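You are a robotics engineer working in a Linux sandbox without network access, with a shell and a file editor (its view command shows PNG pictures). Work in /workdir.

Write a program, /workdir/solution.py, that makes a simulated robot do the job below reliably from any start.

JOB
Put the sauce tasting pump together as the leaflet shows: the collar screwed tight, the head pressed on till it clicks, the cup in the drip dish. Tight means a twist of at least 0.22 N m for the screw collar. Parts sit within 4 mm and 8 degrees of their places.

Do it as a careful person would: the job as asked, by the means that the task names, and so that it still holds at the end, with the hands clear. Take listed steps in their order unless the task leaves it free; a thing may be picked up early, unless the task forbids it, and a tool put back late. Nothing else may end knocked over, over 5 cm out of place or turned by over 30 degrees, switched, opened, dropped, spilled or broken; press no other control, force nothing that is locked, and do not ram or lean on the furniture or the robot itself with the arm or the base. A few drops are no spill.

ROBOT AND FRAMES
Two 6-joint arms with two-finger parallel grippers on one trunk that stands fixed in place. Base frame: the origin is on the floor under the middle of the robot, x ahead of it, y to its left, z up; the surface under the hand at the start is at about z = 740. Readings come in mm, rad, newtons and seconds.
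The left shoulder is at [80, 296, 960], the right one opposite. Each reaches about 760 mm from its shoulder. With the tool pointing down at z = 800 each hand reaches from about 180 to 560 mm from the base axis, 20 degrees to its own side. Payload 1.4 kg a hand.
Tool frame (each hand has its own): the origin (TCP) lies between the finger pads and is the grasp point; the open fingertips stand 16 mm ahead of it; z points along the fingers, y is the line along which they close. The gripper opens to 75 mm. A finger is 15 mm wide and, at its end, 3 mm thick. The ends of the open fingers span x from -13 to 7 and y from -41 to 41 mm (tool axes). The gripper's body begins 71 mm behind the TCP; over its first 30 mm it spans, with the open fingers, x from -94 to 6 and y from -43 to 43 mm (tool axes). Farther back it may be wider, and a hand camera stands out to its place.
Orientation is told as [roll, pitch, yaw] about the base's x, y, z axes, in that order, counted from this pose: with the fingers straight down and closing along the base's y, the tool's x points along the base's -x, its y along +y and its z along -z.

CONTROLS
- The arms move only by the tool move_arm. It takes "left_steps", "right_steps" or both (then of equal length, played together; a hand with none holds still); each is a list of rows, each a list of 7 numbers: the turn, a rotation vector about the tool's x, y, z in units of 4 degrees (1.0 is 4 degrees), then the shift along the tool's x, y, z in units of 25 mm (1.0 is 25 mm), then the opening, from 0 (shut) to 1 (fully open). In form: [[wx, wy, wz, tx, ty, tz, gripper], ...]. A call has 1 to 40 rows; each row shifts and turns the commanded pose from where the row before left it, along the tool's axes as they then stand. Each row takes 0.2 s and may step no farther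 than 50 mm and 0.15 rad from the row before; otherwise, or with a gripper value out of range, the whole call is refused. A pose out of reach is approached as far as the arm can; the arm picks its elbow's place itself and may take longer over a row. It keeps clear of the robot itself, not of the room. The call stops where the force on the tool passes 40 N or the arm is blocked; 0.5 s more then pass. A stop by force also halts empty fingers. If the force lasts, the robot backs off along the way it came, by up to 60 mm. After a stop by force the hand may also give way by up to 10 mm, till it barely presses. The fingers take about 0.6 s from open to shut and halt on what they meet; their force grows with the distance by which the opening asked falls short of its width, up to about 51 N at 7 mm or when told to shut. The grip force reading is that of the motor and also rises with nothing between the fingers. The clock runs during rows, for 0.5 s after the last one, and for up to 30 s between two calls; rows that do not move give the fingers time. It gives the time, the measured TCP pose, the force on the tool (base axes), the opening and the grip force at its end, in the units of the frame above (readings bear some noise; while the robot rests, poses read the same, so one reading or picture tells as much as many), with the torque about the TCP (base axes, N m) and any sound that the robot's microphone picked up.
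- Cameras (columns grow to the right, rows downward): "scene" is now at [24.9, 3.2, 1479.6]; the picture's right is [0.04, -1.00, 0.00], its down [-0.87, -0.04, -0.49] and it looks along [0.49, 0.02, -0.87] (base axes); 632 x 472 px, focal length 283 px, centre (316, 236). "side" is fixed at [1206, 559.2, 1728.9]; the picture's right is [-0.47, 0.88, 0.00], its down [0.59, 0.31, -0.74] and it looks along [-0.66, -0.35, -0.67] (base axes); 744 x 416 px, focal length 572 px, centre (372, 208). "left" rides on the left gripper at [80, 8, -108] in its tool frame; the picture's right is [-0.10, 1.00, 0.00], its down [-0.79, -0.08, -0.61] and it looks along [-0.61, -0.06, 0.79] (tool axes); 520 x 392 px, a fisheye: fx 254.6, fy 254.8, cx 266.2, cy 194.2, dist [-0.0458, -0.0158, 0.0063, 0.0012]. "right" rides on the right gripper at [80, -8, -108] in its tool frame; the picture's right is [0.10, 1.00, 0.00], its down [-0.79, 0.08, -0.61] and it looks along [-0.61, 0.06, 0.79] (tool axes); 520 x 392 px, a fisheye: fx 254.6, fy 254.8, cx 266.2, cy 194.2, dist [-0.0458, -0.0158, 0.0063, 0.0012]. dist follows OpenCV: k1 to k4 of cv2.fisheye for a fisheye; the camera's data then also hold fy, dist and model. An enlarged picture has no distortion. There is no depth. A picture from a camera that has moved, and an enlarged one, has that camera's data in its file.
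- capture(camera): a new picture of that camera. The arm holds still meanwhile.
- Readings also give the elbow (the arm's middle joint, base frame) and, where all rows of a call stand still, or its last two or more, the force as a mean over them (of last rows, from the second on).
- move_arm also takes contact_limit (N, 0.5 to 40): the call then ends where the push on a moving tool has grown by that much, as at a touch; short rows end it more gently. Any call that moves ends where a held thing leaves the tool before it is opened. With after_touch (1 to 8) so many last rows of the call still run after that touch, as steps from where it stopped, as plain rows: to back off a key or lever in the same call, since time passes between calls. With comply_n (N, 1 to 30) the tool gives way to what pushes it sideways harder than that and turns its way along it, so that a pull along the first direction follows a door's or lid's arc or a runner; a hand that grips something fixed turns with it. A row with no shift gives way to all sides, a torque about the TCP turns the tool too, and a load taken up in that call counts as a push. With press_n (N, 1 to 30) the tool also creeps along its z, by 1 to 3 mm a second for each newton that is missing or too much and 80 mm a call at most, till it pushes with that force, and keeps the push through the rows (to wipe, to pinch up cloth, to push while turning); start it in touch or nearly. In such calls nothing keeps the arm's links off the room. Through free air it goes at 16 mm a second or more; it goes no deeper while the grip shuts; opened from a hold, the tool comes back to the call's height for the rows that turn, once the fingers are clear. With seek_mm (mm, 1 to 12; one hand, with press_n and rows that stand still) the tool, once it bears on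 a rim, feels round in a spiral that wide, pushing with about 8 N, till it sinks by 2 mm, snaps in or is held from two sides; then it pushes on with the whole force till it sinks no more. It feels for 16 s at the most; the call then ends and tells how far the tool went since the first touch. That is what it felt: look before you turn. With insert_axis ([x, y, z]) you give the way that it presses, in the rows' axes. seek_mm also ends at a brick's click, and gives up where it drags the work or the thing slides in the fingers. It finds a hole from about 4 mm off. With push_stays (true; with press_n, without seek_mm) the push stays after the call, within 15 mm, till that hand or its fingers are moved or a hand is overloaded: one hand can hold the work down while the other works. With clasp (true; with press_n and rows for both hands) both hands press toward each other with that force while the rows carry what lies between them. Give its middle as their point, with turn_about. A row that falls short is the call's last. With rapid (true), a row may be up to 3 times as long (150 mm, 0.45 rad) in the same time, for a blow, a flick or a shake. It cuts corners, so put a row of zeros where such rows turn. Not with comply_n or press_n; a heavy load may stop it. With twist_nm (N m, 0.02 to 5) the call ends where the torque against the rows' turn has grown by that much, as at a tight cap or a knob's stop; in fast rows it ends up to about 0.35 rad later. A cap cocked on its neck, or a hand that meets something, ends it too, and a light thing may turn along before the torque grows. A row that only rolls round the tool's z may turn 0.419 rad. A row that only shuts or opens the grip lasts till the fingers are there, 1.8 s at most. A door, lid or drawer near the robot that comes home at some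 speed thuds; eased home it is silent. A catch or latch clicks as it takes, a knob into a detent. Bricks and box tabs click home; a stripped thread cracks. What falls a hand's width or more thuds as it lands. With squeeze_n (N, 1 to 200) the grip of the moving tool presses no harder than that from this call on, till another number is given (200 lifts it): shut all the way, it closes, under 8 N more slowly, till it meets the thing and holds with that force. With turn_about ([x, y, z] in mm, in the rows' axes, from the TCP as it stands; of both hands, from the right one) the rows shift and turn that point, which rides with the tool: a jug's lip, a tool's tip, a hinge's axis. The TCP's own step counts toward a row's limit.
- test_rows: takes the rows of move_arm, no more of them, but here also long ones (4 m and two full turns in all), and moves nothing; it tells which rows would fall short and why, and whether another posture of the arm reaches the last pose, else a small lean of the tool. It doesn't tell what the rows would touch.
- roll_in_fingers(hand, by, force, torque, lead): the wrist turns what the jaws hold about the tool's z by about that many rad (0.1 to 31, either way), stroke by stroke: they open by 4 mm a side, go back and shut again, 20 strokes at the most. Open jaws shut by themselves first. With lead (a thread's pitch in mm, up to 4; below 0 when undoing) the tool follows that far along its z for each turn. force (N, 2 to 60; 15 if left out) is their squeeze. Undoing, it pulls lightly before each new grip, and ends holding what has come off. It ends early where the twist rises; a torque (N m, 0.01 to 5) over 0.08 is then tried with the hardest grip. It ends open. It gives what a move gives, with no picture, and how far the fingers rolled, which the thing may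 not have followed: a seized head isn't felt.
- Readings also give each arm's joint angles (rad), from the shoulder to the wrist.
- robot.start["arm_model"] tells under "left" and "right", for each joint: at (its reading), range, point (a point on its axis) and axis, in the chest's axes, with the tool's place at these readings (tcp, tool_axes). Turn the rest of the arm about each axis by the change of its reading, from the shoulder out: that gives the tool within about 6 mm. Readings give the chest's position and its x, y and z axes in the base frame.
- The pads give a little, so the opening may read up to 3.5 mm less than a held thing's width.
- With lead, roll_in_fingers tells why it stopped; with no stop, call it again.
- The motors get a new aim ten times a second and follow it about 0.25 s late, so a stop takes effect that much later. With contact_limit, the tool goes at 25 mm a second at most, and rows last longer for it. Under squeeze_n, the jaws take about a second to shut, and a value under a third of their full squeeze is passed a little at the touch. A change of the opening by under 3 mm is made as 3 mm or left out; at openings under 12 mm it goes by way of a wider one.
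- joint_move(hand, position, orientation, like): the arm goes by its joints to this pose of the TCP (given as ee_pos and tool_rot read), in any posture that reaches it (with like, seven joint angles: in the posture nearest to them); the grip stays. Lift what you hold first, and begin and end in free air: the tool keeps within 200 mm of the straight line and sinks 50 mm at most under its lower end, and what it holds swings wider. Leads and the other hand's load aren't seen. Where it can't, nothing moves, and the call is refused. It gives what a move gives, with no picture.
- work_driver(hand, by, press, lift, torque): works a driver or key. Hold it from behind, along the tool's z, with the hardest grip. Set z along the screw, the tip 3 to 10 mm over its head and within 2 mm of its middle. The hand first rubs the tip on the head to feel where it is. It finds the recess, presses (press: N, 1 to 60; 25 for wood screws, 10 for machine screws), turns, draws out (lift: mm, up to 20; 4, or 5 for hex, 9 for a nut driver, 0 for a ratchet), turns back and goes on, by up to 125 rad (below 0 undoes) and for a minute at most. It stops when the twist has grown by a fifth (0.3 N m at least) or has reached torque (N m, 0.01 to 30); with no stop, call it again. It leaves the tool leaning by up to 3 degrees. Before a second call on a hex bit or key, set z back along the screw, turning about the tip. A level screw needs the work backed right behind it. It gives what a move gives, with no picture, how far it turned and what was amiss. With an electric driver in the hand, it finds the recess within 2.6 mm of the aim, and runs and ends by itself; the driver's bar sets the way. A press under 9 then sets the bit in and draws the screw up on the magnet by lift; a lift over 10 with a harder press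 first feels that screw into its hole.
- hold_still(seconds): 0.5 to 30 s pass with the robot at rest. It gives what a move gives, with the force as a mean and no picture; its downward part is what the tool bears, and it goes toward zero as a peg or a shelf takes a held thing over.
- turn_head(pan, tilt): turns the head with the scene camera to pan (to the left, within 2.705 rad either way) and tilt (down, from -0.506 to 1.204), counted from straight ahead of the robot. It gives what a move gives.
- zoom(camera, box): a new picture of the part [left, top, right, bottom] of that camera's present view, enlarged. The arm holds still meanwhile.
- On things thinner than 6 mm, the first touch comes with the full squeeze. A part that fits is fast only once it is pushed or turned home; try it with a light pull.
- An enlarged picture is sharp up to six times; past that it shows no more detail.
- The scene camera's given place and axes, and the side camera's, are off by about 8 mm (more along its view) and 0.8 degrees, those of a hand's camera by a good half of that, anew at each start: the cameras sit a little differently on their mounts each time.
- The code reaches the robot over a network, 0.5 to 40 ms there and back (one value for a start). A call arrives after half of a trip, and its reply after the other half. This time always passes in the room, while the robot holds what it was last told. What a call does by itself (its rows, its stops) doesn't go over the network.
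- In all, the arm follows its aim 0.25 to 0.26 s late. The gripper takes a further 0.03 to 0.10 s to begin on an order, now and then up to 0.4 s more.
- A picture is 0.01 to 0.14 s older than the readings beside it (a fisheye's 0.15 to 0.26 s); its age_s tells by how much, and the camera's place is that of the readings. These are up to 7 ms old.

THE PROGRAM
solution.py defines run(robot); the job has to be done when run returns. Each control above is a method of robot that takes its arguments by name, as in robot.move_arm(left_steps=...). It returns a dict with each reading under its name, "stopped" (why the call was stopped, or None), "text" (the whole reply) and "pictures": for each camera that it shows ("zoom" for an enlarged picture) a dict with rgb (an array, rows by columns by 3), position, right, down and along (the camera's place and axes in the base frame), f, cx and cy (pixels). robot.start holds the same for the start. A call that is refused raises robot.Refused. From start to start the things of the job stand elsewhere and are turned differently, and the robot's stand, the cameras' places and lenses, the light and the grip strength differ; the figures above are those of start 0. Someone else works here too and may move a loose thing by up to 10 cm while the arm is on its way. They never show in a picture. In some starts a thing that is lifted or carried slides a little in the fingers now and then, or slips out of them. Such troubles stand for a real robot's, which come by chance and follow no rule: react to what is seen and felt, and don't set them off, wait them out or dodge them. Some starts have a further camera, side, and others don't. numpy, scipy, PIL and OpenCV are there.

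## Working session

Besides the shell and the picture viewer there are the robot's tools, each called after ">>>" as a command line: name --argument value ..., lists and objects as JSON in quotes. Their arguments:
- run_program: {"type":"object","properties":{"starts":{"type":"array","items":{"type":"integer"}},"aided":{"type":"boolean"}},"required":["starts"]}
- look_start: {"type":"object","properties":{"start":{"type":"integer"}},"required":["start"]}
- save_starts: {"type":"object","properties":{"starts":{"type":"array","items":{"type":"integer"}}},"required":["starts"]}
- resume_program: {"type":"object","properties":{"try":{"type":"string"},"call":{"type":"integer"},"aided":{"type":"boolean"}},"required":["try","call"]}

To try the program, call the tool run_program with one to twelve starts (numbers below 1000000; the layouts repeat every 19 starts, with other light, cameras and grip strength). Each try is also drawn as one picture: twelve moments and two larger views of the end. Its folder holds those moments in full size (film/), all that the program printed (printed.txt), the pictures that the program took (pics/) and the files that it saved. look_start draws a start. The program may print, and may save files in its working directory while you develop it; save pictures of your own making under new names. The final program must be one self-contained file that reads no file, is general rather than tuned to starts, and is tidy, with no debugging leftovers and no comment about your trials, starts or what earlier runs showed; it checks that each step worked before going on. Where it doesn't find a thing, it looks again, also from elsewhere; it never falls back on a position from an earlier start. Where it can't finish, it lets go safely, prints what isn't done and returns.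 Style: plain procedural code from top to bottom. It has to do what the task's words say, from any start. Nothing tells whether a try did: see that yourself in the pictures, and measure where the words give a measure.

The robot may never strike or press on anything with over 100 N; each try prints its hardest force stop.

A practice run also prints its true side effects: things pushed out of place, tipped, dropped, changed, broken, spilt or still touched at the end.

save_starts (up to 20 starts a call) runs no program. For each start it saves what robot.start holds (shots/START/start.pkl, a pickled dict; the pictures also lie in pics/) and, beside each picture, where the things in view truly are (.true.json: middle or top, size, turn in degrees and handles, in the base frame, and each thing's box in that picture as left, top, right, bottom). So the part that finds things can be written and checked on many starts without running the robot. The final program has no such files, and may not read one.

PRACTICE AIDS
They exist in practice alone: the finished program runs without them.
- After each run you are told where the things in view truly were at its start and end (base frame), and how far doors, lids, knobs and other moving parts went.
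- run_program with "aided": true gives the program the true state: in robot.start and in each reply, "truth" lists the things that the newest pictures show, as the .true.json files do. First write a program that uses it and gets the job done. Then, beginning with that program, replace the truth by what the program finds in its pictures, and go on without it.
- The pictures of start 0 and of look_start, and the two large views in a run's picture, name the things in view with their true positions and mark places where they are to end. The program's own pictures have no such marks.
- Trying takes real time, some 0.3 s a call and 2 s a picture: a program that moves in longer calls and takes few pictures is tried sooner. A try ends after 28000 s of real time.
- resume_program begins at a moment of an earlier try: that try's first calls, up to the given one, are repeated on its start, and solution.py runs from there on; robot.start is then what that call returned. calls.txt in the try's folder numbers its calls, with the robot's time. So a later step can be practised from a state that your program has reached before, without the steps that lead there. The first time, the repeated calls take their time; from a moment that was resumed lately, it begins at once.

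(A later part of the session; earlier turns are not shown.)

```bash
cd /workdir; cat sum.sh cmp.sh; grep -n "==\|TROUBLE" runs/056_start191/out.txt | head -20; sed -n 1,200p runs/056_start191/out.txt | cut -c1-200 | grep -n "" | sed -n 40,140p
```

```text
for d in "$@"; do echo "### $d"; grep -vE "^      #|^    off |located .* scene|  File|\^\^|goal cost|width|grasp off|fit: lag" runs/$d/out.txt | sed 's/  */ /g; s/\[ /[/g; s/ at call / @/' | awk '/^==/{printf "\n"} {printf "%s |",substr($0,1,170)}'; echo; done
# compact view of a step: cmp.sh run step [lines]
awk -v s="^== $2 " '$0~s{f=1;print;next} /^==/{f=0} f' runs/$1/out.txt | grep -vE "^  File|\^\^|#[0-9]+ s " | sed 's/  */ /g; s/\[ /[/g' | cut -c1-150 | head -${3:-40}
1:== 0 the look round at call 0 t 0
41:== 1 the jar in the stand at call 75 t 110
87:== 2 the ball kept from rolling at call 171 t 198
106:    TROUBLE the left arm was stopped: stopped in row 4 (left hand): the held thing left the tool; the commanded pose is now the measured one
117:== 3 the barrel in the jar at call 239 t 262
187:== 4 the ball in the barrel at call 401 t 405
195:    TROUBLE no hand can get at the ball
204:    TROUBLE no hand can get at the ball
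221:    TROUBLE no hand can get at the ball
230:    TROUBLE no hand can get at the ball
239:    TROUBLE no hand can get at the ball
255:    TROUBLE no hand can get at the ball
264:    TROUBLE no hand can get at the ball
273:    TROUBLE no hand can get at the ball
289:    TROUBLE no hand can get at the ball
298:    TROUBLE no hand can get at the ball
307:    TROUBLE no hand can get at the ball
323:    TROUBLE no hand can get at the ball
332:    TROUBLE no hand can get at the ball
341:    TROUBLE no hand can get at the ball
40:   off truth: {}
41:== 1 the jar in the stand at call 75 t 110
42:      #38 s jar q0.84 sh1.00 s1 d[-0.2 -0.1  0.3][ 0.7 -0.5 -0.8]
43:      #38 s barrel q0.88 sh1.00 s0 d[0.  0.1 0. ][-0.5 -0.3  1.2]
44:      #38 s ball q0.79 sh1.00 s0 d[ 0.  -0.   0.1][ 0.3  0.4 -0.1]
45:      #38 s spring q0.62 sh1.00 s0 d[-0. -0.  0.][-0.2 -0.1  0. ]
46:      #38 s piston q0.93 sh1.00 s0 d[-0.  -0.1  0. ][ 0.  -0.  -0.1]
47:      #38 s collar q0.86 sh0.93 s0 d[ 0. -0.  0.][0.  0.  0.1]
48:      #38 s head q0.86 sh1.00 s0 d[ 0.1  0.  -0. ][-0.1 -0.2  0.3]
49:      #38 s dish q0.85 sh1.00 s0 d[-0.   0.1  0.1][-0.   0.3  0.3]
50:      #38 s cup q0.70 sh1.00 s0 d[ 0.1  0.1 -0. ][ 0.4 -0.2  0. ]
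51:    plan right True 0.06 56 19.06
52:      #39 r stand q0.87 sh0.20 s2 d[0.3 0.2 0.1][-2.1  2.7  0.4]
53:      #39 r collar q0.58 sh0.51 s2 d[ 0.   0.1 -0.3][-2.  -2.4 -0.2]
54:      #40 r jar q0.60 sh1.00 s4 d[-0.3  0.7 -0.3][-1.7 -1.4  2.6]
55:      #41 r jar q0.62 sh1.00 s1 d[-0.   0.3  0. ][-0.   0.8  1.6]
56:      #42 r jar q0.62 sh1.00 s1 d[-0.1  0.1  0.1][0.4 1.1 1.2]
57:    take: missing 0.46 lag [-3.16  0.61 -1.26]
58:      #43 r jar q0.59 sh1.00 s1 d[0.  0.1 0. ][ 0.2 -0.4  0.9]
59:    width 55.4 force 26.0
60:    grasp off [ 0.26  0.17  0.11  0.57 -0.73 -0.53]
61:      #44 r jar q0.51 sh0.97 s2 d[-0.8 -1.6  0.3][ 0.3  0.3 -4. ]
62:    goal cost 0.0
63:      #45 r jar q0.52 sh0.97 s0 d[ 0.1 -0.2 -0.1][ 0.2 -0.   0. ]
64:    goal cost 0.0
65:      #47 r stand q0.80 sh0.51 s2 d[-0.2  0.3  0.1][ 1.  -0.7  0.8]
66:      #47 l stand q0.60 sh0.62 s3 d[-0.1  0.6 -0.3][ 1.6 -3.2  0.4]
67:      #47 r jar q0.55 sh0.57 s0 d[-0. -0. -0.][-0.7 -0.1  0.6]
68:      #47 l jar q0.52 sh0.52 s4 d[ 0.6  0.1 -0. ][-0.5 -1.7 -0.4]
69:    off [ 0.01 -0.02  0.36  2.61  0.68 -0.03]
70:      #49 r stand q0.81 sh0.52 s1 d[-0.1  0.3  0.1][ 0.2 -0.3  0.3]
71:      #49 l stand q0.58 sh0.59 s2 d[0.3 0.2 0.1][-0.6  0.3  0.9]
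72:      #49 r jar q0.61 sh0.60 s0 d[-0.  -0.2  0.1][ 0.5  0.1 -0.4]
73:      #49 l jar q0.60 sh0.69 s10 d[ 0.4  0.4 -0.1][-0.1 -0.2 -2.1]
74:    off [-0.11 -0.04  0.09 -0.23 -0.09  2.79]
75:    fit: lag [ 0.06 -0.54 -9.51]
76:      #51 r stand q0.75 sh0.52 s1 d[-0.2  0.2  0. ][ 0.4  0.7 -0.2]
77:      #51 l stand q0.60 sh0.60 s1 d[0.1 0.3 0.3][ 0.2 -0.7  0.1]
78:      #51 r jar q0.56 sh0.61 s0 d[-0.1 -0.4  0. ][0.  0.1 0.3]
79:      #51 l jar q0.55 sh0.55 s1 d[-0.2  0.   0. ][ 0.1 -0.2 -0.7]
80:    fit: off [-0.21 -0.61 -0.01  0.38 -0.65 -0.22]
81:      #52 l stand q0.72 sh0.57 s4 d[-0.8  0.2  0. ][-1.3  0.8 -0.5]
82:      #52 l jar q0.52 sh0.66 s1 d[0.7 1.4 0.9][-1.8  1.4  0.9]
83:      #53 r stand q0.70 sh0.60 s2 d[ 0.3  0.4 -0.3][-0.1  0.8 -1.3]
84:      #53 r jar q0.55 sh0.81 s3 d[-0.5 -0.8 -0.2][ 1.2 -0.2 -1.8]
85:    in seat [ 0.51 -0.06 90.74 -1.15 -0.51 -0.57]
86:    truth {}
87:== 2 the ball kept from rolling at call 171 t 198
88:      #55 s barrel q0.89 sh1.00 s0 d[ 0.   0.1 -0. ][-0.4 -0.2  1. ]
89:      #55 s ball q0.81 sh1.00 s0 d[ 0. -0.  0.][ 0.1  0.  -0.1]
90:      #55 s spring q0.59 sh1.00 s0 d[-0. -0.  0.][-0.1 -0.4 -0. ]
91:      #55 s piston q0.93 sh1.00 s0 d[-0.  -0.1  0. ][ 0.  -0.  -0.1]
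92:      #55 s collar q0.89 sh1.00 s0 d[-0.   0.   0.1][0.4 0.6 0. ]
93:      #55 s head q0.87 sh1.00 s0 d[ 0.1  0.  -0. ][-0.2 -0.2  0.3]
94:      #55 s dish q0.86 sh1.00 s0 d[0.  0.1 0. ][-0.1  0.   0.2]
95:      #55 s cup q0.68 sh1.00 s0 d[0.1 0.1 0. ][ 0.1 -0.2  0. ]
96:      #56 l board q0.68 sh0.73 s3 d[-0.  -0.1 -0.8][ 3.6 -2.2 -0.8]
97:      #56 l barrel q0.84 sh0.85 s3 d[ 0.2 -0.1 -0.5][ 0.6  2.3 -0.5]
98:      #57 l ball q0.60 sh1.00 s0 d[ 0.   0.1 -0.6][-0.2  0.8 -0.8]
99:      #58 l ball q0.47 sh1.00 s0 d[-0.3 -0.  -1.6][0.1 0.1 2. ]
100:      #59 l ball q0.62 sh1.00 s0 d[ 0.3  0.1 -1.7][-0.  -0.8  0.3]
101:    take: missing 0.47 lag [ 0.8   0.09 -4.07]
102:      #60 l ball q0.74 sh1.00 s18 d[ 0.5  0.7 -3.1][-5.9  2.8 -1.8]
103:    width 9.8 force 7.7
104:    grasp off [ 0.13  0.82  2.57  2.96 -3.42  1.97]
105:   !! 221 move_arm stopped in row 4 (left hand): the held thing left the tool; the commanded pose is now the measured one []
106:    TROUBLE the left arm was stopped: stopped in row 4 (left hand): the held thing left the tool; the commanded pose is now the measured one
107:      #62 s barrel q0.51 sh1.00 s4 d[ 0.1  0.  -0.3][ 3.3 -0.   0.3]
108:      #63 s barrel q0.84 sh1.00 s26 d[ 3.7 -3.3  4.2][4.9 1.9 1.6]
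109:      #63 s spring q0.60 sh1.00 s0 d[-0.1  0.   0. ][0.4 0.6 0. ]
110:      #63 s piston q0.94 sh1.00 s0 d[-0.  -0.1 -0. ][ 0.1  0.  -0.1]
111:      #63 s collar q0.89 sh1.00 s0 d[-0. -0.  0.][-0.   0.1  0.1]
112:      #63 s head q0.87 sh1.00 s0 d[0.1 0.  0.1][-0.1 -0.1  0.3]
113:      #63 s dish q0.86 sh1.00 s0 d[ 0.   0.1 -0. ][-0.   0.1  0.2]
114:      #63 s cup q0.70 sh1.00 s0 d[0.1 0.1 0. ][0. 0. 0.]
115:    located ball 0.46 scene [222.72  84.2  746.  ] [0. 0. 1.]
116:      #72 s ball q0.63 sh1.00 s2 d[0. 0. 0.][ 4.5 -0.4  1.3]
117:== 3 the barrel in the jar at call 239 t 262
118:      #74 s barrel q0.84 sh1.00 s0 d[ 0.  -0.1  0.4][ 0.1 -0.2  0.2]
119:      #74 s ball q0.47 sh0.88 s0 d[-0.  0. -0.][0.6 0.3 0.1]
120:      #75 s ball q0.63 sh0.88 s0 d[0.  0.  0.3][ 0.2 -0.   0.1]
121:      #75 s spring q0.62 sh1.00 s0 d[-0.  0.  0.][-0.2  0.2  0. ]
122:      #75 s piston q0.94 sh1.00 s0 d[-0.  -0.1 -0. ][ 0.  -0.  -0.1]
123:      #75 s collar q0.89 sh1.00 s0 d[-0. -0.  0.][-0.1  0.   0.1]
124:      #75 s head q0.87 sh1.00 s0 d[0.1 0.  0. ][-0.1 -0.1  0.2]
125:      #75 s dish q0.86 sh1.00 s0 d[ 0.   0.1 -0. ][-0.1  0.1  0.2]
126:      #75 s cup q0.69 sh1.00 s0 d[ 0.1  0.1 -0. ][-0.  0.  0.]
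127:    plan left True 0.6 27 11.47
128:      #76 l board q0.64 sh0.95 s0 d[ 0.1 -0.1  0.3][ 0.5 -0.4  0. ]
129:      #77 l barrel q0.88 sh1.00 s3 d[-0.7  2.2  1.2][-1.5  2.9 -0.8]
130:      #78 l barrel q0.88 sh1.00 s1 d[-0.1  0.9 -0.1][-0.1 -0.8  0.2]
131:      #79 l barrel q0.88 sh1.00 s2 d[ 0.2  0.4 -0.2][-0.  -0.9  0.8]
132:    take: missing -0.42 lag [0.16 0.79 1.22]
133:      #80 l barrel q0.84 sh1.00 s1 d[0.1 0.3 0.1][0.7 0.5 0.6]
134:    width 25.1 force 27.1
135:    grasp off [-0.19  0.14 -0.09 -1.38  1.3  -0.8 ]
136:      #81 l barrel q0.81 sh0.98 s0 d[0.6 0.8 0.1][-0.4  0.2  0.7]
137:    goal cost 0.47
138:      #82 l barrel q0.60 sh0.99 s0 d[-0.   0.2 -0. ][-0.3 -0.   0.3]
139:    goal cost 0.59
140:      #84 l stand q0.00 sh0.00 s0 d[0. 0. 0.][0. 0. 0.]
```

View /workdir/runs/056_start191/film.png

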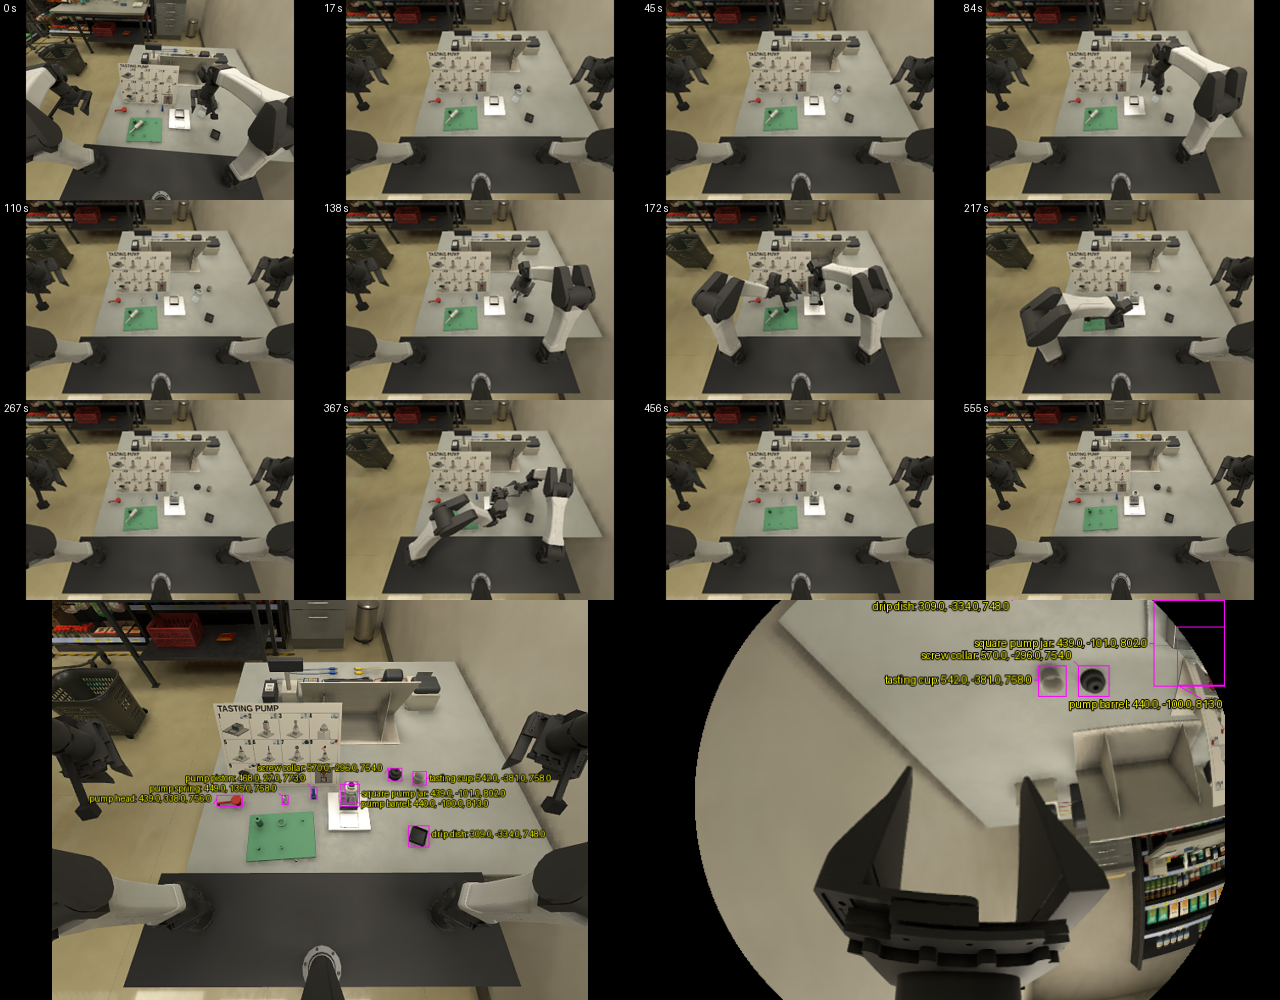

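```bash
cd /workdir; cat src/h_plan.py; cat /tmp/show.py; python /tmp/show.py 056_start191 3 fit 57 58 59 60 61 72
```

```text
# ---------------------------------------------------------------- choosing how to hold a part

def seat(on, at, entry, turn=15, fall=0.0, sink=5.0, slack=3.5, lean=4.0):
    """Where a part belongs on another.

    The part first meets anything entry mm over the place where it is let go, and drops by fall from there. It is
    lowered till it bears, by up to sink mm too far. It fits again after a turn by so many degrees, and counts as
    seated within slack mm of its height and lean degrees.
    """
    return Record(on=on, at=at, entry=entry, turn=turn, fall=fall, sink=sink, slack=slack, lean=lean * DEG)


SEATS = {
    "jar": seat("stand", shift(z=12), 28, turn=90, slack=4),
    "barrel": seat("jar", shift(z=7.1), 98),
    "ball": seat("barrel", shift(z=58.4), 0, fall=66, sink=0, slack=15, lean=90),
    "spring": seat("barrel", shift(z=57.4), 17, fall=37.6, sink=0, slack=12, lean=20),
    "piston": seat("barrel", shift(z=93), 19, slack=5, lean=9),
    "collar": seat("jar", shift(z=102.7), 65),
    "head": seat("piston", shift(z=53.5), 14, turn=360, lean=6),
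    "dish": seat("stand", shift(-73.4, 0, 9.5) @ spin("z", 90 * DEG), 5, turn=180, sink=2, slack=2.2, lean=3),
    "cup": seat("dish", shift(z=3.8), 12.5, sink=0.5),
}
# What the cameras go by while a part is set down, if not just by the thing that it goes onto; the plainest first.
LANDMARKS = {"barrel": ("stand", "jar"), "collar": ("piston", "barrel", "jar"), "head": ("collar", "piston"),
             "cup": ("stand", "dish")}
# Parts that may drag the one beneath them out of its seat when they are taken up again.
BENEATH = {"collar": "piston", "cup": "dish"}
HOVER, LIFT, RELEASE, STROKE = 16.0, 70.0, 9.0, 25.0
HOPELESS = 2.5


def grip(width, heights, pad, squeeze, azimuths=range(360), slide=0.0, walls=(0,), give=5, tilt=180, room=20, cost=0.0):
    """A way to hold a part where it is this wide; it reads up to give mm less under the squeeze.

    The pads' point (x, z) goes to a height on its axis or on a wall so far off it, and may slide along flat sides.
    """
    return Record(width=width, heights=heights, pad=(pad[0], 0, pad[1]), squeeze=squeeze, azimuths=list(azimuths),
                  slide=slide, walls=walls, least=max(width - give, 0.6), tilt=tilt, opening=min(width + room, 75),
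                  cost=cost, grasps=None)


ALONG_SPOUT = [*range(78, 102), *range(258, 282)]
GRIPS = {
    "jar": [grip(56, (62, 74), (-3, 4), 30, range(0, 360, 90)), grip(42.5, (96, 99), (-2, 6), 30, room=24, cost=0.3)],
    "barrel": [grip(27, (109, 111.5), (-1, 10), 30, room=17), grip(26.2, (66, 80), (-1, 9), 30, room=17),
               grip(8, (30, 40), (0, 11.5), 30, cost=0.5)],
    "ball": [grip(12, (0, 0), (0, 12.2), 10, tilt=40, room=16),
             grip(12, (0, 0), (0.3, 12.5), 10, slide=3, tilt=50, room=10, cost=0.4)],
    "spring": [grip(18, (30, 32), (-2, 8), 10, room=18), grip(18, (27, 31), (0, 11), 10, room=18, cost=0.2)],
    "piston": [grip(11, (50, 58), (-2, 7), 25), grip(11, (32, 45), (0, 12), 25, cost=0.2)],
    "collar": [grip(51.4, (11, 13), (-3, 8), 30)],
    "head": [grip(38, (28, 28), (-2, 8), 40), grip(38, (29, 31), (0, 11.5), 40, ALONG_SPOUT, room=14, cost=0.5),
             grip(21, (1.5, 3.5), (0, 10.5), 30, ALONG_SPOUT, room=16, cost=0.8)],
    "dish": [grip(52, (13, 15), (-0.5, 11.5), 15, (0, 180), 17), grip(60, (13, 15), (-0.5, 11.5), 15, (90, 270), 14),
             grip(2, (12, 13), (-0.5, 11.5), 15, (0, 180), 12, (-24.7, 24.7), cost=0.15),
             grip(2, (12, 13), (-0.5, 11.5), 15, (90, 270), 9, (-28.7, 28.7), cost=0.15)],
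    "cup": [grip(44, (32, 35), (-2, 7), 3, give=12), grip(37, (6, 10), (-1, 8), 3, give=12, cost=0.8)],
}


def seat_of(name):
    """A part's pose when it is fitted; the head's spout points to the dish."""
    T = pose_of(SEATS[name].on) @ SEATS[name].at
    return axes(spot(T), -pose_of("stand")[:3, 0], UP) if name == "head" else T


def turned_copies(name, T):
    """The poses of a part that serve as well as T."""
    copies = T @ spin("z", np.arange(0, 360, SEATS[name].turn) * DEG)
    leans = (0, -0.4, 0.4) if name == "ball" else (0,)
    return np.vstack([copies @ spin("x", a) @ spin("y", b) for a in leans for b in leans])


def release_poses(name):
    return turned_copies(name, shift(z=SEATS[name].fall) @ seat_of(name))


def grasps_of(name, hold, count=8000):
    """Tool poses in a part's frame at which the fingers touch it with their pads only."""
    if hold.grasps is None:
        slides, tilts = rng.uniform(-1, 1, (2, count))
        grasps = (shift(z=rng.uniform(*hold.heights, count)) @ spin("z", rng.choice(hold.azimuths, count) * DEG)
                  @ shift(slides * hold.slide, rng.choice(hold.walls, count)) @ spin("y", tilts * hold.tilt * DEG)
                  @ DOWN @ inv(shift(*hold.pad)))
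        balls = hand_balls(hold.width + 6)
        hold.grasps = grasps[distance_to(HULLS[name], carry(grasps, balls[:, :3]), balls[:, 3], 5.0) > 2.3]
    return hold.grasps


def awkwardness(hand, tools, rises, opening, boxes):
    """How near the arm comes to its stops or to touching anything on a vertical line over each tool pose.

    Zero is ideal, 1 is barely clear, and from HOPELESS on it will not do.
    """
    q, balls = solve_joints(hand, shift(z=np.array(rises))[:, None] @ tools), hand_balls(opening)
    balls[:, 3] += np.clip(-balls[:, 2] / 15, 0, 6)
    cost = np.exp((0.045 - joint_slack(hand, q).min(0)) / 0.08) + (tools[:, 2, 1] / 0.25) ** 2
    good = np.flatnonzero(cost < 1.4)
    good = good[np.argsort(cost[good] > 1, kind="stable")[:600]]
    total = np.full(len(tools), np.inf)
    total[good] = cost[good] + np.exp((0.5 - clearance(hand, q[:, good], balls, boxes, PARKED).min(0)) / 3)
    return total


def drawbacks(name, hand, start, grasps):
    """Counts against grasps whose camera sees the part end on or behind another, and those like one that failed."""
    eyes = spot(grasps @ CAMERA[hand]) - MIDDLES[name]
    cost = 0.5 * np.exp((unit(eyes)[:, 2] - 1) / 0.06)
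    lines = carry(start, MIDDLES[name] + eyes[:, None] * np.linspace(0.1, 0.7, 8)[:, None]) + np.outer(np.arange(8), 3 * UP)
    cost += 0.5 * (distance_to(obstacles([name, *state.fitted]), lines, np.zeros(8), 10.0) < 6)
    for failed_name, failed_hand, failed in state.failed:
        if (failed_name, failed_hand) == (name, hand):
            cost += 0.7 * (((start @ grasps)[:, :3, :3] * failed[:3, :3]).sum((1, 2)) > 2.6)
    return cost


def pick_costs(name, hand, hold, tools, boxes):
    """The awkwardness of taking a part; it is hopeless where the closing fingers would catch another thing too."""
    costs = awkwardness(hand, tools, (5 * (name == "ball"), 12, 30, LIFT), hold.opening, boxes)
    tips = np.vstack([hand_balls(width)[:18] for width in np.arange(hold.width + 2, hold.opening, 4)])
    good = np.flatnonzero(costs < 2 * HOPELESS)
    costs[good[distance_to(obstacles([name]), carry(tools[good], tips[:, :3]), tips[:, 3], 2.0) < -0.5]] = np.inf
    return costs


def picks(name, start):
    """For each hand and way of holding, the grasps by which a part can be taken from this pose, the easiest first."""
    out, boxes = [], obstacles(moved={name: start})
    for hold in GRIPS[name]:
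        for hand in SIDE:
            grasps = grasps_of(name, hold)
            grasps = grasps[np.abs((start @ grasps)[:, 2, 1]) < 0.25]
            costs = pick_costs(name, hand, hold, start @ grasps, boxes)
            grasps, costs = grasps[costs < HOPELESS], costs[costs < HOPELESS]
            costs += hold.cost + drawbacks(name, hand, start, grasps)
            out.append((hand, hold, grasps[np.argsort(costs)], np.sort(costs)))
    return out


def seating_costs(name, hand, hold, tools, entry, boxes):
    """The awkwardness of setting a part down; the head is pressed on, which takes a wrist that stands over it."""
    pressed = name == "head" and tools[0, 2, 3] > TABLE + 100
    cost = awkwardness(hand, tools, (-STROKE * pressed, entry / 2, entry + HOVER), hold.width + RELEASE, boxes)
    return cost + pressed * (norm((spot(tools @ inv(FLANGE)) - spot(tools))[:, :2], axis=1) / 130) ** 2


def best_carry(name, choices, goals, entry):
    """The easiest of these picks by which a part gets to one of these goals: a hand, a grasp and the goal; or None.

    Of grasps that are much alike, or differ only by a turn about a round part, only the easiest is tried.
    """
    best, least, boxes = None, np.inf, obstacles([name])
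    for hand, hold, grasps, costs in choices:
        untried = (joint_slack(hand, solve_joints(hand, goals[:, None] @ grasps)) > 0.045).any(0)
        traits = grasps[:, 2 * (len(goals) > 4):3] * [25, 25, 25, 0.6]
        for k in np.flatnonzero(untried):
            if untried[k] and costs[k] < least:
                untried &= norm(traits - traits[k], axis=(1, 2)) > 1
                placing = seating_costs(name, hand, hold, goals @ grasps[k], entry, boxes)
                if placing.min() < 1.5 and costs[k] + placing.min() < least:
                    least = costs[k] + placing.min()
                    best = Record(hand=hand, hold=hold, grasp=grasps[k], goal=goals[placing.argmin()], cost=least)
    return best


def free_places(name, rests, count=3000):
    """Poses in which a part rests in these ways on a free stretch of the table, the upright and the roomy ones first."""
    x, y, _ = carry(pose_of("stand"), rng.uniform([-170, -400, 0], [60, 430, 0], (count, 3))).T
    rests = np.array([rest_poses(name, rest, 360)[0] for rest in rests if rest[2] != -1])
    places = shift(x, y) @ spin("z", rng.uniform(0, 2 * np.pi, count)) @ rng.choice(rests, count)
    balls = part_balls(name, EYE)
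    room = distance_to(obstacles([name]), carry(places, balls[:, :3]), balls[:, 3], 45.0)
    order = np.argsort(np.abs(x - 370) / 10 + rng.normal(0, 8, count) - room - 10 * places[:, 2, 2])
    return places[order[room[order] > 12]]


def plan_carry(name):
    """A carry straight to the part's seat, or else to a place on the table from which there is an easier one."""
    choices, entry = picks(name, pose_of(name)), SEATS[name].entry
    direct, detours = best_carry(name, choices, release_poses(name), entry), []
    if direct and direct.cost < 1.4:
        return direct, True
    tipping = TIPPING.get(name, []) if pose_of(name)[2, 2] < -0.3 else []
    for place in free_places(name, RESTS[name][bool(tipping):] + tipping)[:500]:
        first = best_carry(name, choices, turned_copies(name, place), 15)
        if first:
            second = best_carry(name, picks(name, place), release_poses(name), entry)
            detours.append((first.cost + (second.cost if second else HOPELESS), first, bool(second)))
        if sum(leads_on for *_, leads_on in detours) > 3 or len(detours) > 40:
            break
    cost, first, _ = min(detours, key=lambda detour: detour[0], default=(np.inf, None, False))
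    if direct and direct.cost < cost + 0.3:
        return direct, True
    if not first:
        state.mistaken.append((name, state.rest.get(name)))
        forget(name)
        raise Trouble(f"no hand can get at the {name}")
    return first, False


exec(open('/workdir/off.py').read())
L=load(sys.argv[1]); ims=[]
for k in map(int,sys.argv[4:]):
    v=view_of(L[k]); im=draw(v,[(n,F) for n,T,F,q in L[k].get('fits',[])] if sys.argv[3]!='raw' else [],1,0.7)
    cv2.putText(im,str(k),(4,22),0,0.8,(255,255,0),2); ims.append(im)
n=int(sys.argv[2]); grid(ims,n,min(640,1600//n))
```

View /workdir/m.png

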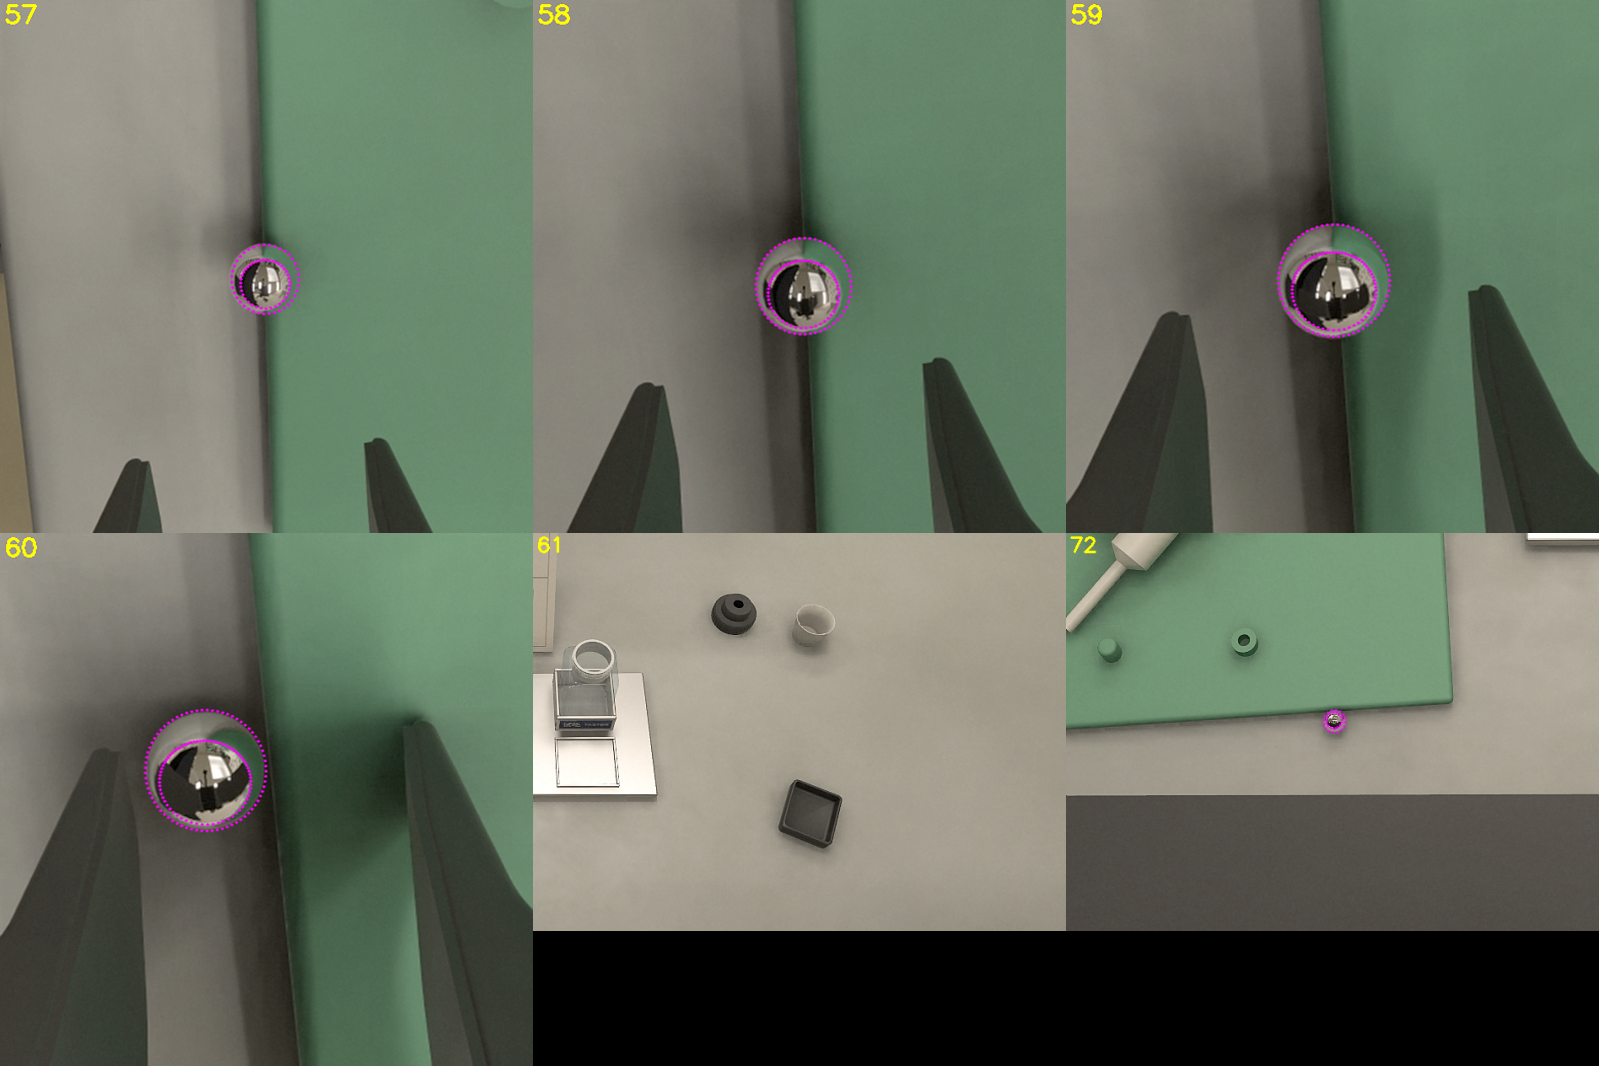

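```bash
cd /workdir; cat src/e_clear.py; cat off.py; sed -n 187,204p runs/056_start191/out.txt | cut -c1-160; cat src/b_shapes.py
```

```text
# ---------------------------------------------------------------- keeping clear

HAND_BALLS = np.array(
    [(x, y, -74, 14) for x in np.linspace(-82, -5, 5) for y in (-32, -11, 11, 32)] + [(-80, 0, -93, 19)]
    + [(-44, 0, z, 31) for z in (-100, -120, -140)] + [(x, 0, -119, 10) for x in range(-5, 70, 14)]
    + [(85, y, -118, 20) for y in (-8, 8)], float)
LINK_BALLS = [np.array(balls, float) for balls in (
    [(0, 0, 180, 55), (0, 0, 264, 60)],
    [(60, 0, 55, 55), (120, 0, 60, 48), (180, 0, 60, 48), (245, 0, 60, 50)],
    [(74, 0, 0, 42), (74, 0, 50, 42), (74, 0, 70, 42), (37, 0, 25, 42)])]
HAND_SHAPE = [block((-94, 6), (-43, 43), (-88, -57)), solid([(-170, 30), (-88, 30)], at=shift(-44)),
              block((70, 104), (-22, 22), (-134, -100)), block((-20, 70), (-10, 10), (-125, -113))]
TRUNK = hulls([block((-300, 158), (-435, 435), (795, 862)), solid([(860, 45), (1560, 45)]),
               *(solid([(860, 55), (990, 55)], at=shift(60, y)) for y in (300, -300))])
# What the robot keeps its arms out of, going by their readings.
KEEP_OUT = hulls([block((-300, 168), (-470, 470), (785, 864)),
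                  *(solid([(860, 75), (1005, 75)], at=shift(60, y)) for y in (300, -300))])
# The fittings behind the work and the wall beside it, in the stand's frame.
ROOM = hulls([block((290, 900), (-900, 700), (0, 350)), block((-900, 900), (-900, -680), (0, 900))])


def hand_balls(opening):
    """Balls (x, y, z, radius) that fill the gripper, in the tool frame."""
    rows = []
    for z, count in ((14.3, 3), (9, 3), (3, 3), (-4, 4), (-12, 4), (-22, 4), (-34, 4), (-46, 4), (-59, 5)):
        edge, radius = np.interp(z, FINGER[:, 0], FINGER[:, 1]), np.interp(z, FINGER[:, 0], FINGER[:, 2]) / 2
        places = np.linspace(edge + radius, FINGER_BACK + 1 - radius, count)
        rows += [(x, side * (opening / 2 + radius), z, radius) for x in places for side in (1, -1)]
    return np.vstack([rows, HAND_BALLS])


def part_balls(name, T):
    """Balls that fill a part at T."""
    rows = []
    for pose, half, corner in HULLS[name]:
        radius = norm(half[:2] - corner) + corner
        heights = np.linspace(-half[2], half[2], int(2 * half[2] / max(radius, 6)) + 2) * 0.8
        if radius < 15:
            rows += [(*spot(T @ pose, z=z), radius) for z in heights]
        else:
            rims = [ring(z, *(half[:2] - 4), max(corner - 4, 0), 0, 0)[::6] for z in heights]
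            rows += [(*point, 5) for point in carry(T @ pose, np.vstack(rims))]
    return np.array(rows)


def arm_balls(hand, q, balls):
    """Centres and radii of the balls that fill an arm, with these balls riding on its tool."""
    frames = links(hand, q)
    centres = [carry(T, b[:, :3]) for T, b in zip((*frames[:3], frames[-1]), (*LINK_BALLS, balls))]
    return np.concatenate(centres, -2), np.concatenate([b[:, 3] for b in (*LINK_BALLS, balls)])


def riding_balls(hand):
    """The gripper's balls as it stands, and those of what it holds."""
    held = [part_balls(name, state.known[name]) for name, holder in state.held.items() if holder == hand]
    return np.vstack([hand_balls(state.width[hand]), *held])


def obstacles(skip=(), moved=None, room=ROOM):
    """Hulls of the robot's trunk, the room and the known things, some skipped or taken as moved."""
    known = {**standing_things(), **(moved or {})}
    placed = [(T, HULLS[name]) for name, T in known.items() if name not in skip]
    placed += [(known["stand"], room)] if "stand" in known else []
    return TRUNK + [(T @ pose, half, corner) for T, boxes in placed for pose, half, corner in boxes]


def distance_to(boxes, centres, radii, horizon=60.0):
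    """The least distance between each set of balls and these hulls, counted up to the horizon."""
    least = np.full(centres.shape[:-2], horizon)
    flat, each = centres.reshape(-1, 3), np.broadcast_to(radii, centres.shape[:-1]).ravel()
    for T, half, corner in boxes:
        extent = np.abs(T[:3, :3]) @ half + horizon
        near = np.flatnonzero(np.abs(flat[:, 2] - T[2, 3]) < extent[2] + each)
        near = near[(np.abs(flat[near, :2] - T[:2, 3]) < extent[:2] + each[near, None]).all(1)]
        np.minimum.at(least.reshape(-1), near // len(radii), hull_distance(T, half, corner, flat[near]) - each[near])
    return least


def gap_to_balls(points, centres, radii):
    """Each point's distance from the nearest of these balls."""
    flat = points.reshape(-1, 3)
    batches = np.array_split(flat, len(flat) // 4000 + 1)
    return np.concatenate([(cdist(batch, centres) - radii).min(1) for batch in batches]).reshape(points.shape[:-1])


def clearance(hand, q, balls, boxes, other_q=None):
    """How far the arm stays from the table, these hulls and the other arm, for each set of joint angles."""
    centres, radii = arm_balls(hand, q, balls)
    least = np.minimum(distance_to(boxes, centres, radii), (centres[..., 2] - radii).min(-1) - TABLE)
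    least = np.minimum(least, distance_to(KEEP_OUT, *arm_balls(hand, q - joint_error(hand, q), balls)))
    other = OTHER[hand]
    theirs, sizes = arm_balls(other, joints_now(other) if other_q is None else other_q, riding_balls(other))
    berths = sizes + np.where(sizes > 40, 25, 10)
    return np.minimum(least, (gap_to_balls(centres, theirs[sizes > 4], berths[sizes > 4]) - radii).min(-1))


import glob,sys,json
for f in sorted(glob.glob('/workdir/src/[a-x]_*.py'))+['/workdir/src/z_debug.py']: exec(compile(open(f).read(),f,'exec'))
sys.path.insert(0,'/workdir')
from mont import mont
def blank():
    state.known={h:ERROR_MEANS.copy() for h in SIDE}; state.held={}; state.doubt=np.zeros((148,148)); state.grip={h:1. for h in SIDE}; state.width={h:75. for h in SIDE}; state.joints={h:PARKED.copy() for h in SIDE}; state.aim={}; state.finder={}; state.fitted=[]; state.failed=[]; state.clicked=False; state.rest={}; state.mistaken=[]; state.last_seen={}; state.fallen=set(); state.tries=0; state.squeezing={h:False for h in SIDE}
def layout(k):
    blank(); t=json.load(open('/workdir/truth19.json'))[str(k)]
    for n,x in t.items():
        if n in NAMES: state.known[NAMES[n]]=truth_pose(x)
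    if 'stand' not in state.known: state.known['stand']=shift(*{1:(391,-50),16:(541,0)}[k],740)
    if 'leaflet' not in state.known: state.known['leaflet']=state.known['stand']@shift(75,230)
def load(run):
    L=pickle.load(open(f'/workdir/runs/{run}/log.pkl','rb'))
    if isinstance(L,tuple): L=L[0]
    for l,f in zip(L,sorted(glob.glob(f'/workdir/runs/{run}/pics/*zoom.png'),key=lambda f:int(f.split('/')[-1].split('_')[0]))[-len(L):]): l['file']=f
    return L
def view_of(l):
    if 'state' in l: restore(l['state'])
    else: state.reply=dict(l['reply'],stopped=None); take_reply(state.reply)
    v=make_view(dict(l['pic'],rgb=cv2.imread(l['file'])[...,::-1].copy()),camera_now(l['camera'])); v.camera=l['camera']; place_blockers(v)
    return v
def truths(L):
    return {NAMES[t['name']]:t for l in L for t in (l['truth'] or []) if t['name'] in NAMES}
def grid(ims,n,w=640,out='/workdir/m.png'):
    ims=[cv2.resize(i,(w,int(w*i.shape[0]/i.shape[1])),interpolation=cv2.INTER_AREA if w<i.shape[1] else cv2.INTER_CUBIC) for i in ims]; h=max(i.shape[0] for i in ims)
    ims=[np.pad(i,((0,h-i.shape[0]),(0,0),(0,0))) for i in ims]
    while len(ims)%n: ims.append(0*ims[0])
    cv2.imwrite(out,np.vstack([np.hstack(ims[i:i+n]) for i in range(0,len(ims),n)])[...,::-1])
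def crop(v,items,p,r,S=3):
    im=draw(v,items,S,0.7); u=project(v,p)*S; h=int(r*v.f/norm(p-spot(v.T))*S)
    im=np.pad(im,((h,h),(h,h),(0,0))); u=np.clip(u.astype(int)+h,h,np.array(im.shape[1::-1])-h)
    return im[u[1]-h:u[1]+h,u[0]-h:u[0]+h].copy()
def old_views(run):
    L=load(run); blank(); p=L[0]['pic']; assume('scene',axes(p['position'],p['right'],p['along']),spread(.6,.6,6,8))
    return L,[view_of(l) for l in L[:11]]
def topmap(c,r=170,S=1.5,extra=()):
    im=np.full((int(2*r*S),int(2*r*S),3),255,np.uint8)
    px=lambda p:np.stack([(c[1]+r-p[...,1])*S,(c[0]+r-p[...,0])*S],-1).astype(np.int32)
    for T,half,corner in obstacles():
        P=carry(T,np.vstack([ring(z,*half[:2],corner,0,0)[::4] for z in(-half[2],half[2])]))
        cv2.polylines(im,[cv2.convexHull(px(P))],True,(int(min(255,(P[:,2].max()-740)*3)),0,0),1)
    for b in extra: cv2.circle(im,tuple(px(b[:3]).tolist()),int(b[3]*S),(0,160,0),1)
    return im
== 4 the ball in the barrel at call 401 t 405
      #96 s ball q0.51 sh0.88 s0 d[-0. -0. -0.][0.8 0.1 0.1]
      #96 s spring q0.60 sh1.00 s0 d[-0.1  0.   0.1][-0.   0.1  0. ]
      #96 s piston q0.93 sh1.00 s0 d[-0.  -0.1  0. ][ 0.  -0.1 -0. ]
      #96 s collar q0.89 sh1.00 s0 d[-0.  -0.   0.3][-0.   0.   0.1]
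      #96 s head q0.88 sh1.00 s0 d[0.1 0.  0. ][-0.1  0.   0.2]
      #96 s dish q0.86 sh1.00 s0 d[ 0.   0.1 -0. ][-0.1  0.1  0.2]
      #96 s cup q0.70 sh1.00 s0 d[ 0.1  0.1 -0.1][-0.1 -0.1  0. ]
    TROUBLE no hand can get at the ball
      #98 s spring q0.61 sh1.00 s0 d[-0.  0.  0.][ 0.3 -0.2  0. ]
      #98 s piston q0.93 sh1.00 s0 d[-0.  -0.1  0. ][ 0.1  0.  -0. ]
      #98 s collar q0.90 sh1.00 s0 d[ 0. -0. -0.][-0.   0.   0.1]
      #98 s head q0.87 sh1.00 s0 d[0.  0.  0.1][-0.1 -0.1  0.2]
      #98 s dish q0.86 sh1.00 s0 d[-0.   0.1 -0. ][-0.1  0.1  0.1]
      #98 s cup q0.69 sh1.00 s0 d[0.1 0.1 0. ][0.  0.1 0. ]
    located ball 0.56 scene [224.08  83.46 746.  ] [0. 0. 1.]
      #107 s ball q0.67 sh1.00 s2 d[0.  0.  0.1][ 4.5 -0.4  1.5]
    TROUBLE no hand can get at the ball
def cup_shape(narrowing=1.0, at=EYE):
    """The thin cup, which turns oval in a grip."""
    outer, inner = ([(z, r * narrowing, r, r * narrowing) for z, r in rows]
                    for rows in (((0, 15.6), (34.5, 21.2), (34.51, 22.2), (36, 22.2)), ((1, 14.8), (36, 20.9))))
    return [solid(outer, inner, at, soft=(2, 3, -2))]


COIL = np.linspace(0, 8, 129)
SHAPES = {
    "jar": [solid([(0, 28, 28, 8), (82.2, 28, 28, 8), (85.5, 21.25)], [(3, 18.55), (85.5, 18.55)],
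                  soft=(1, 3, -1, -2), clear=True),
            solid([(85.5, 21.25), (105, 21.25)], [(85.5, 18.55), (105, 18.55)], soft=(-1,)),
            solid([(0, 26.6, 26.6, 9.8)])],
    "barrel": [solid([(0, 4), (46, 4), (52, 13.1), (97.9, 13.1), (97.91, 20.5), (100.5, 20.5), (100.51, 13.5), (112, 13.5)],
                     [(54, 11.4), (112, 11.4)], soft=(-1,))],
    "ball": [Record(kind="ball", radius=6.0, in_open=True)],
    "spring": [wire(np.stack([8.25 * np.cos(2 * np.pi * COIL), 8.25 * np.sin(2 * np.pi * COIL),
                              np.interp(COIL, [0, 1, 7, 8], [0.8, 2.5, 33.5, 35.2])], 1), 0.77)],
    "piston": [solid([(0, 10), (14.7, 10), (14.71, 5.45), (65.1, 5.45), (67, 4.5)], soft=(4,))],
    "collar": [solid([(0, 25.7), (15.9, 25.6), (15.91, 17.7), (29, 16)], [(26, 6.15), (29, 6.15)], soft=(-1,))],
    "head": [solid([(0, 10.5), (25.2, 10.5), (25.21, 18.5), (27, 19), (29.5, 19), (32, 17.5)], soft=(2, 4, 5)),
             wire([(12, 0, 18.4), (64, 0, 16.6), (67, 0, 16), (69.7, 0, 14.2), (71.4, 0, 11.6), (72, 0, 8.5), (72, 0, 2)], 4)],
    "dish": [solid([(0, 28.7, 25, 2.5), (16, 30, 26, 4.3)], [(3.2, 26.5, 22.3, 1), (16, 27.9, 23.7, 3.5)])],
    "cup": cup_shape(),
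    "stand": [solid([(z, 77.7, 75, 0.2, -33.2) for z in (0, 9.5)], soft=(1,)),
              solid([(9.5, 33.1, 33.1, 0.2), (39.8, 32.35, 32.35, 0.2)], [(9.5, 29.75, 29.75, 0.2), (39.8, 30.3, 30.3, 0.2)]),
              solid([(z, 29.65, 33.7, 0.2) for z in (9.5, 14.75)], [(z, 28, 32.05, 0.2) for z in (9.5, 14.75)], shift(-73.4)),
              solid([(0, 9.8, 29.4, 0.2)], at=shift(-32.8, 0, 24.25) @ spin("y", -90 * DEG))],
    "board": [solid([(0, 85, 115, 2.7), (8, 85, 115, 2.7)]), peg(45, 75, 11, 54, 4), peg(45, 0, 14, 14.5, 9.5),
              peg(45, -75, 5, 22), peg(-45, 75, 5, 22), peg(-45, 0, 7, 16, 3.2)],
    "leaflet": [solid([(z, 0.3, half, 0.2) for z in heights], at=spin("y", 29 * DEG), clear=True)
                for half, heights in ((210, (0, 305)), (202, (8, 96, 184, 272)), (101, (8, 272)), (0.3, (8, 272)))],
}
HULLS = {name: hulls(shape) for name, shape in SHAPES.items()}
HULLS["spring"] = hulls([solid([(0, 9), (36, 9)])])
HULLS["cup"] = hulls([solid([(0, 15.6), (19, 18.7), (34.5, 21.2), (36, 22.2)])])
HULLS["leaflet"] = hulls([solid([(z, 9, 218, 1) for z in (0, 313)], at=spin("y", 29 * DEG)),
                          block((-12, 190), (-218, 218), (0, 14))])
HULLS["dish"] = hulls([block((-30, 30), (-26, 26), (0, 3.2))]
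                      + [block((x - 1, x + 1), (-26, 26), (0, 16)) for x in (-29, 29)]
                      + [block((-30, 30), (y - 1, y + 1), (0, 16)) for y in (-25, 25)])
MIDDLES = {"jar": (0, 0, 52), "barrel": (0, 0, 56), "ball": (0, 0, 0), "spring": (0, 0, 18), "piston": (0, 0, 33),
           "collar": (0, 0, 14), "head": (28, 0, 16), "dish": (0, 0, 8), "cup": (0, 0, 18), "stand": (-30, 0, 15),
           "board": (0, 0, 8), "leaflet": (76, 0, 132)}
FINGER = np.array([(-58, -93, 25), (-43, -58, 20), (-30, -40.5, 15.3), (-11.5, -26, 7.6), (0, -19, 5.6), (8, -12.25, 4.2),
                   (13, -7.7, 3.3), (15.7, -5, 2.8)])
FINGER_BACK = 5.6


def finger_shapes(opening):
    """Both fingers in the tool frame; FINGER lists height, slanted edge and thickness."""
    return [solid([(z, (FINGER_BACK - x) / 2, thick / 2, 0.1, (FINGER_BACK + x) / 2, side * (opening + thick) / 2)
                   for z, x, thick in FINGER], soft=range(len(FINGER))) for side in (1, -1)]
```

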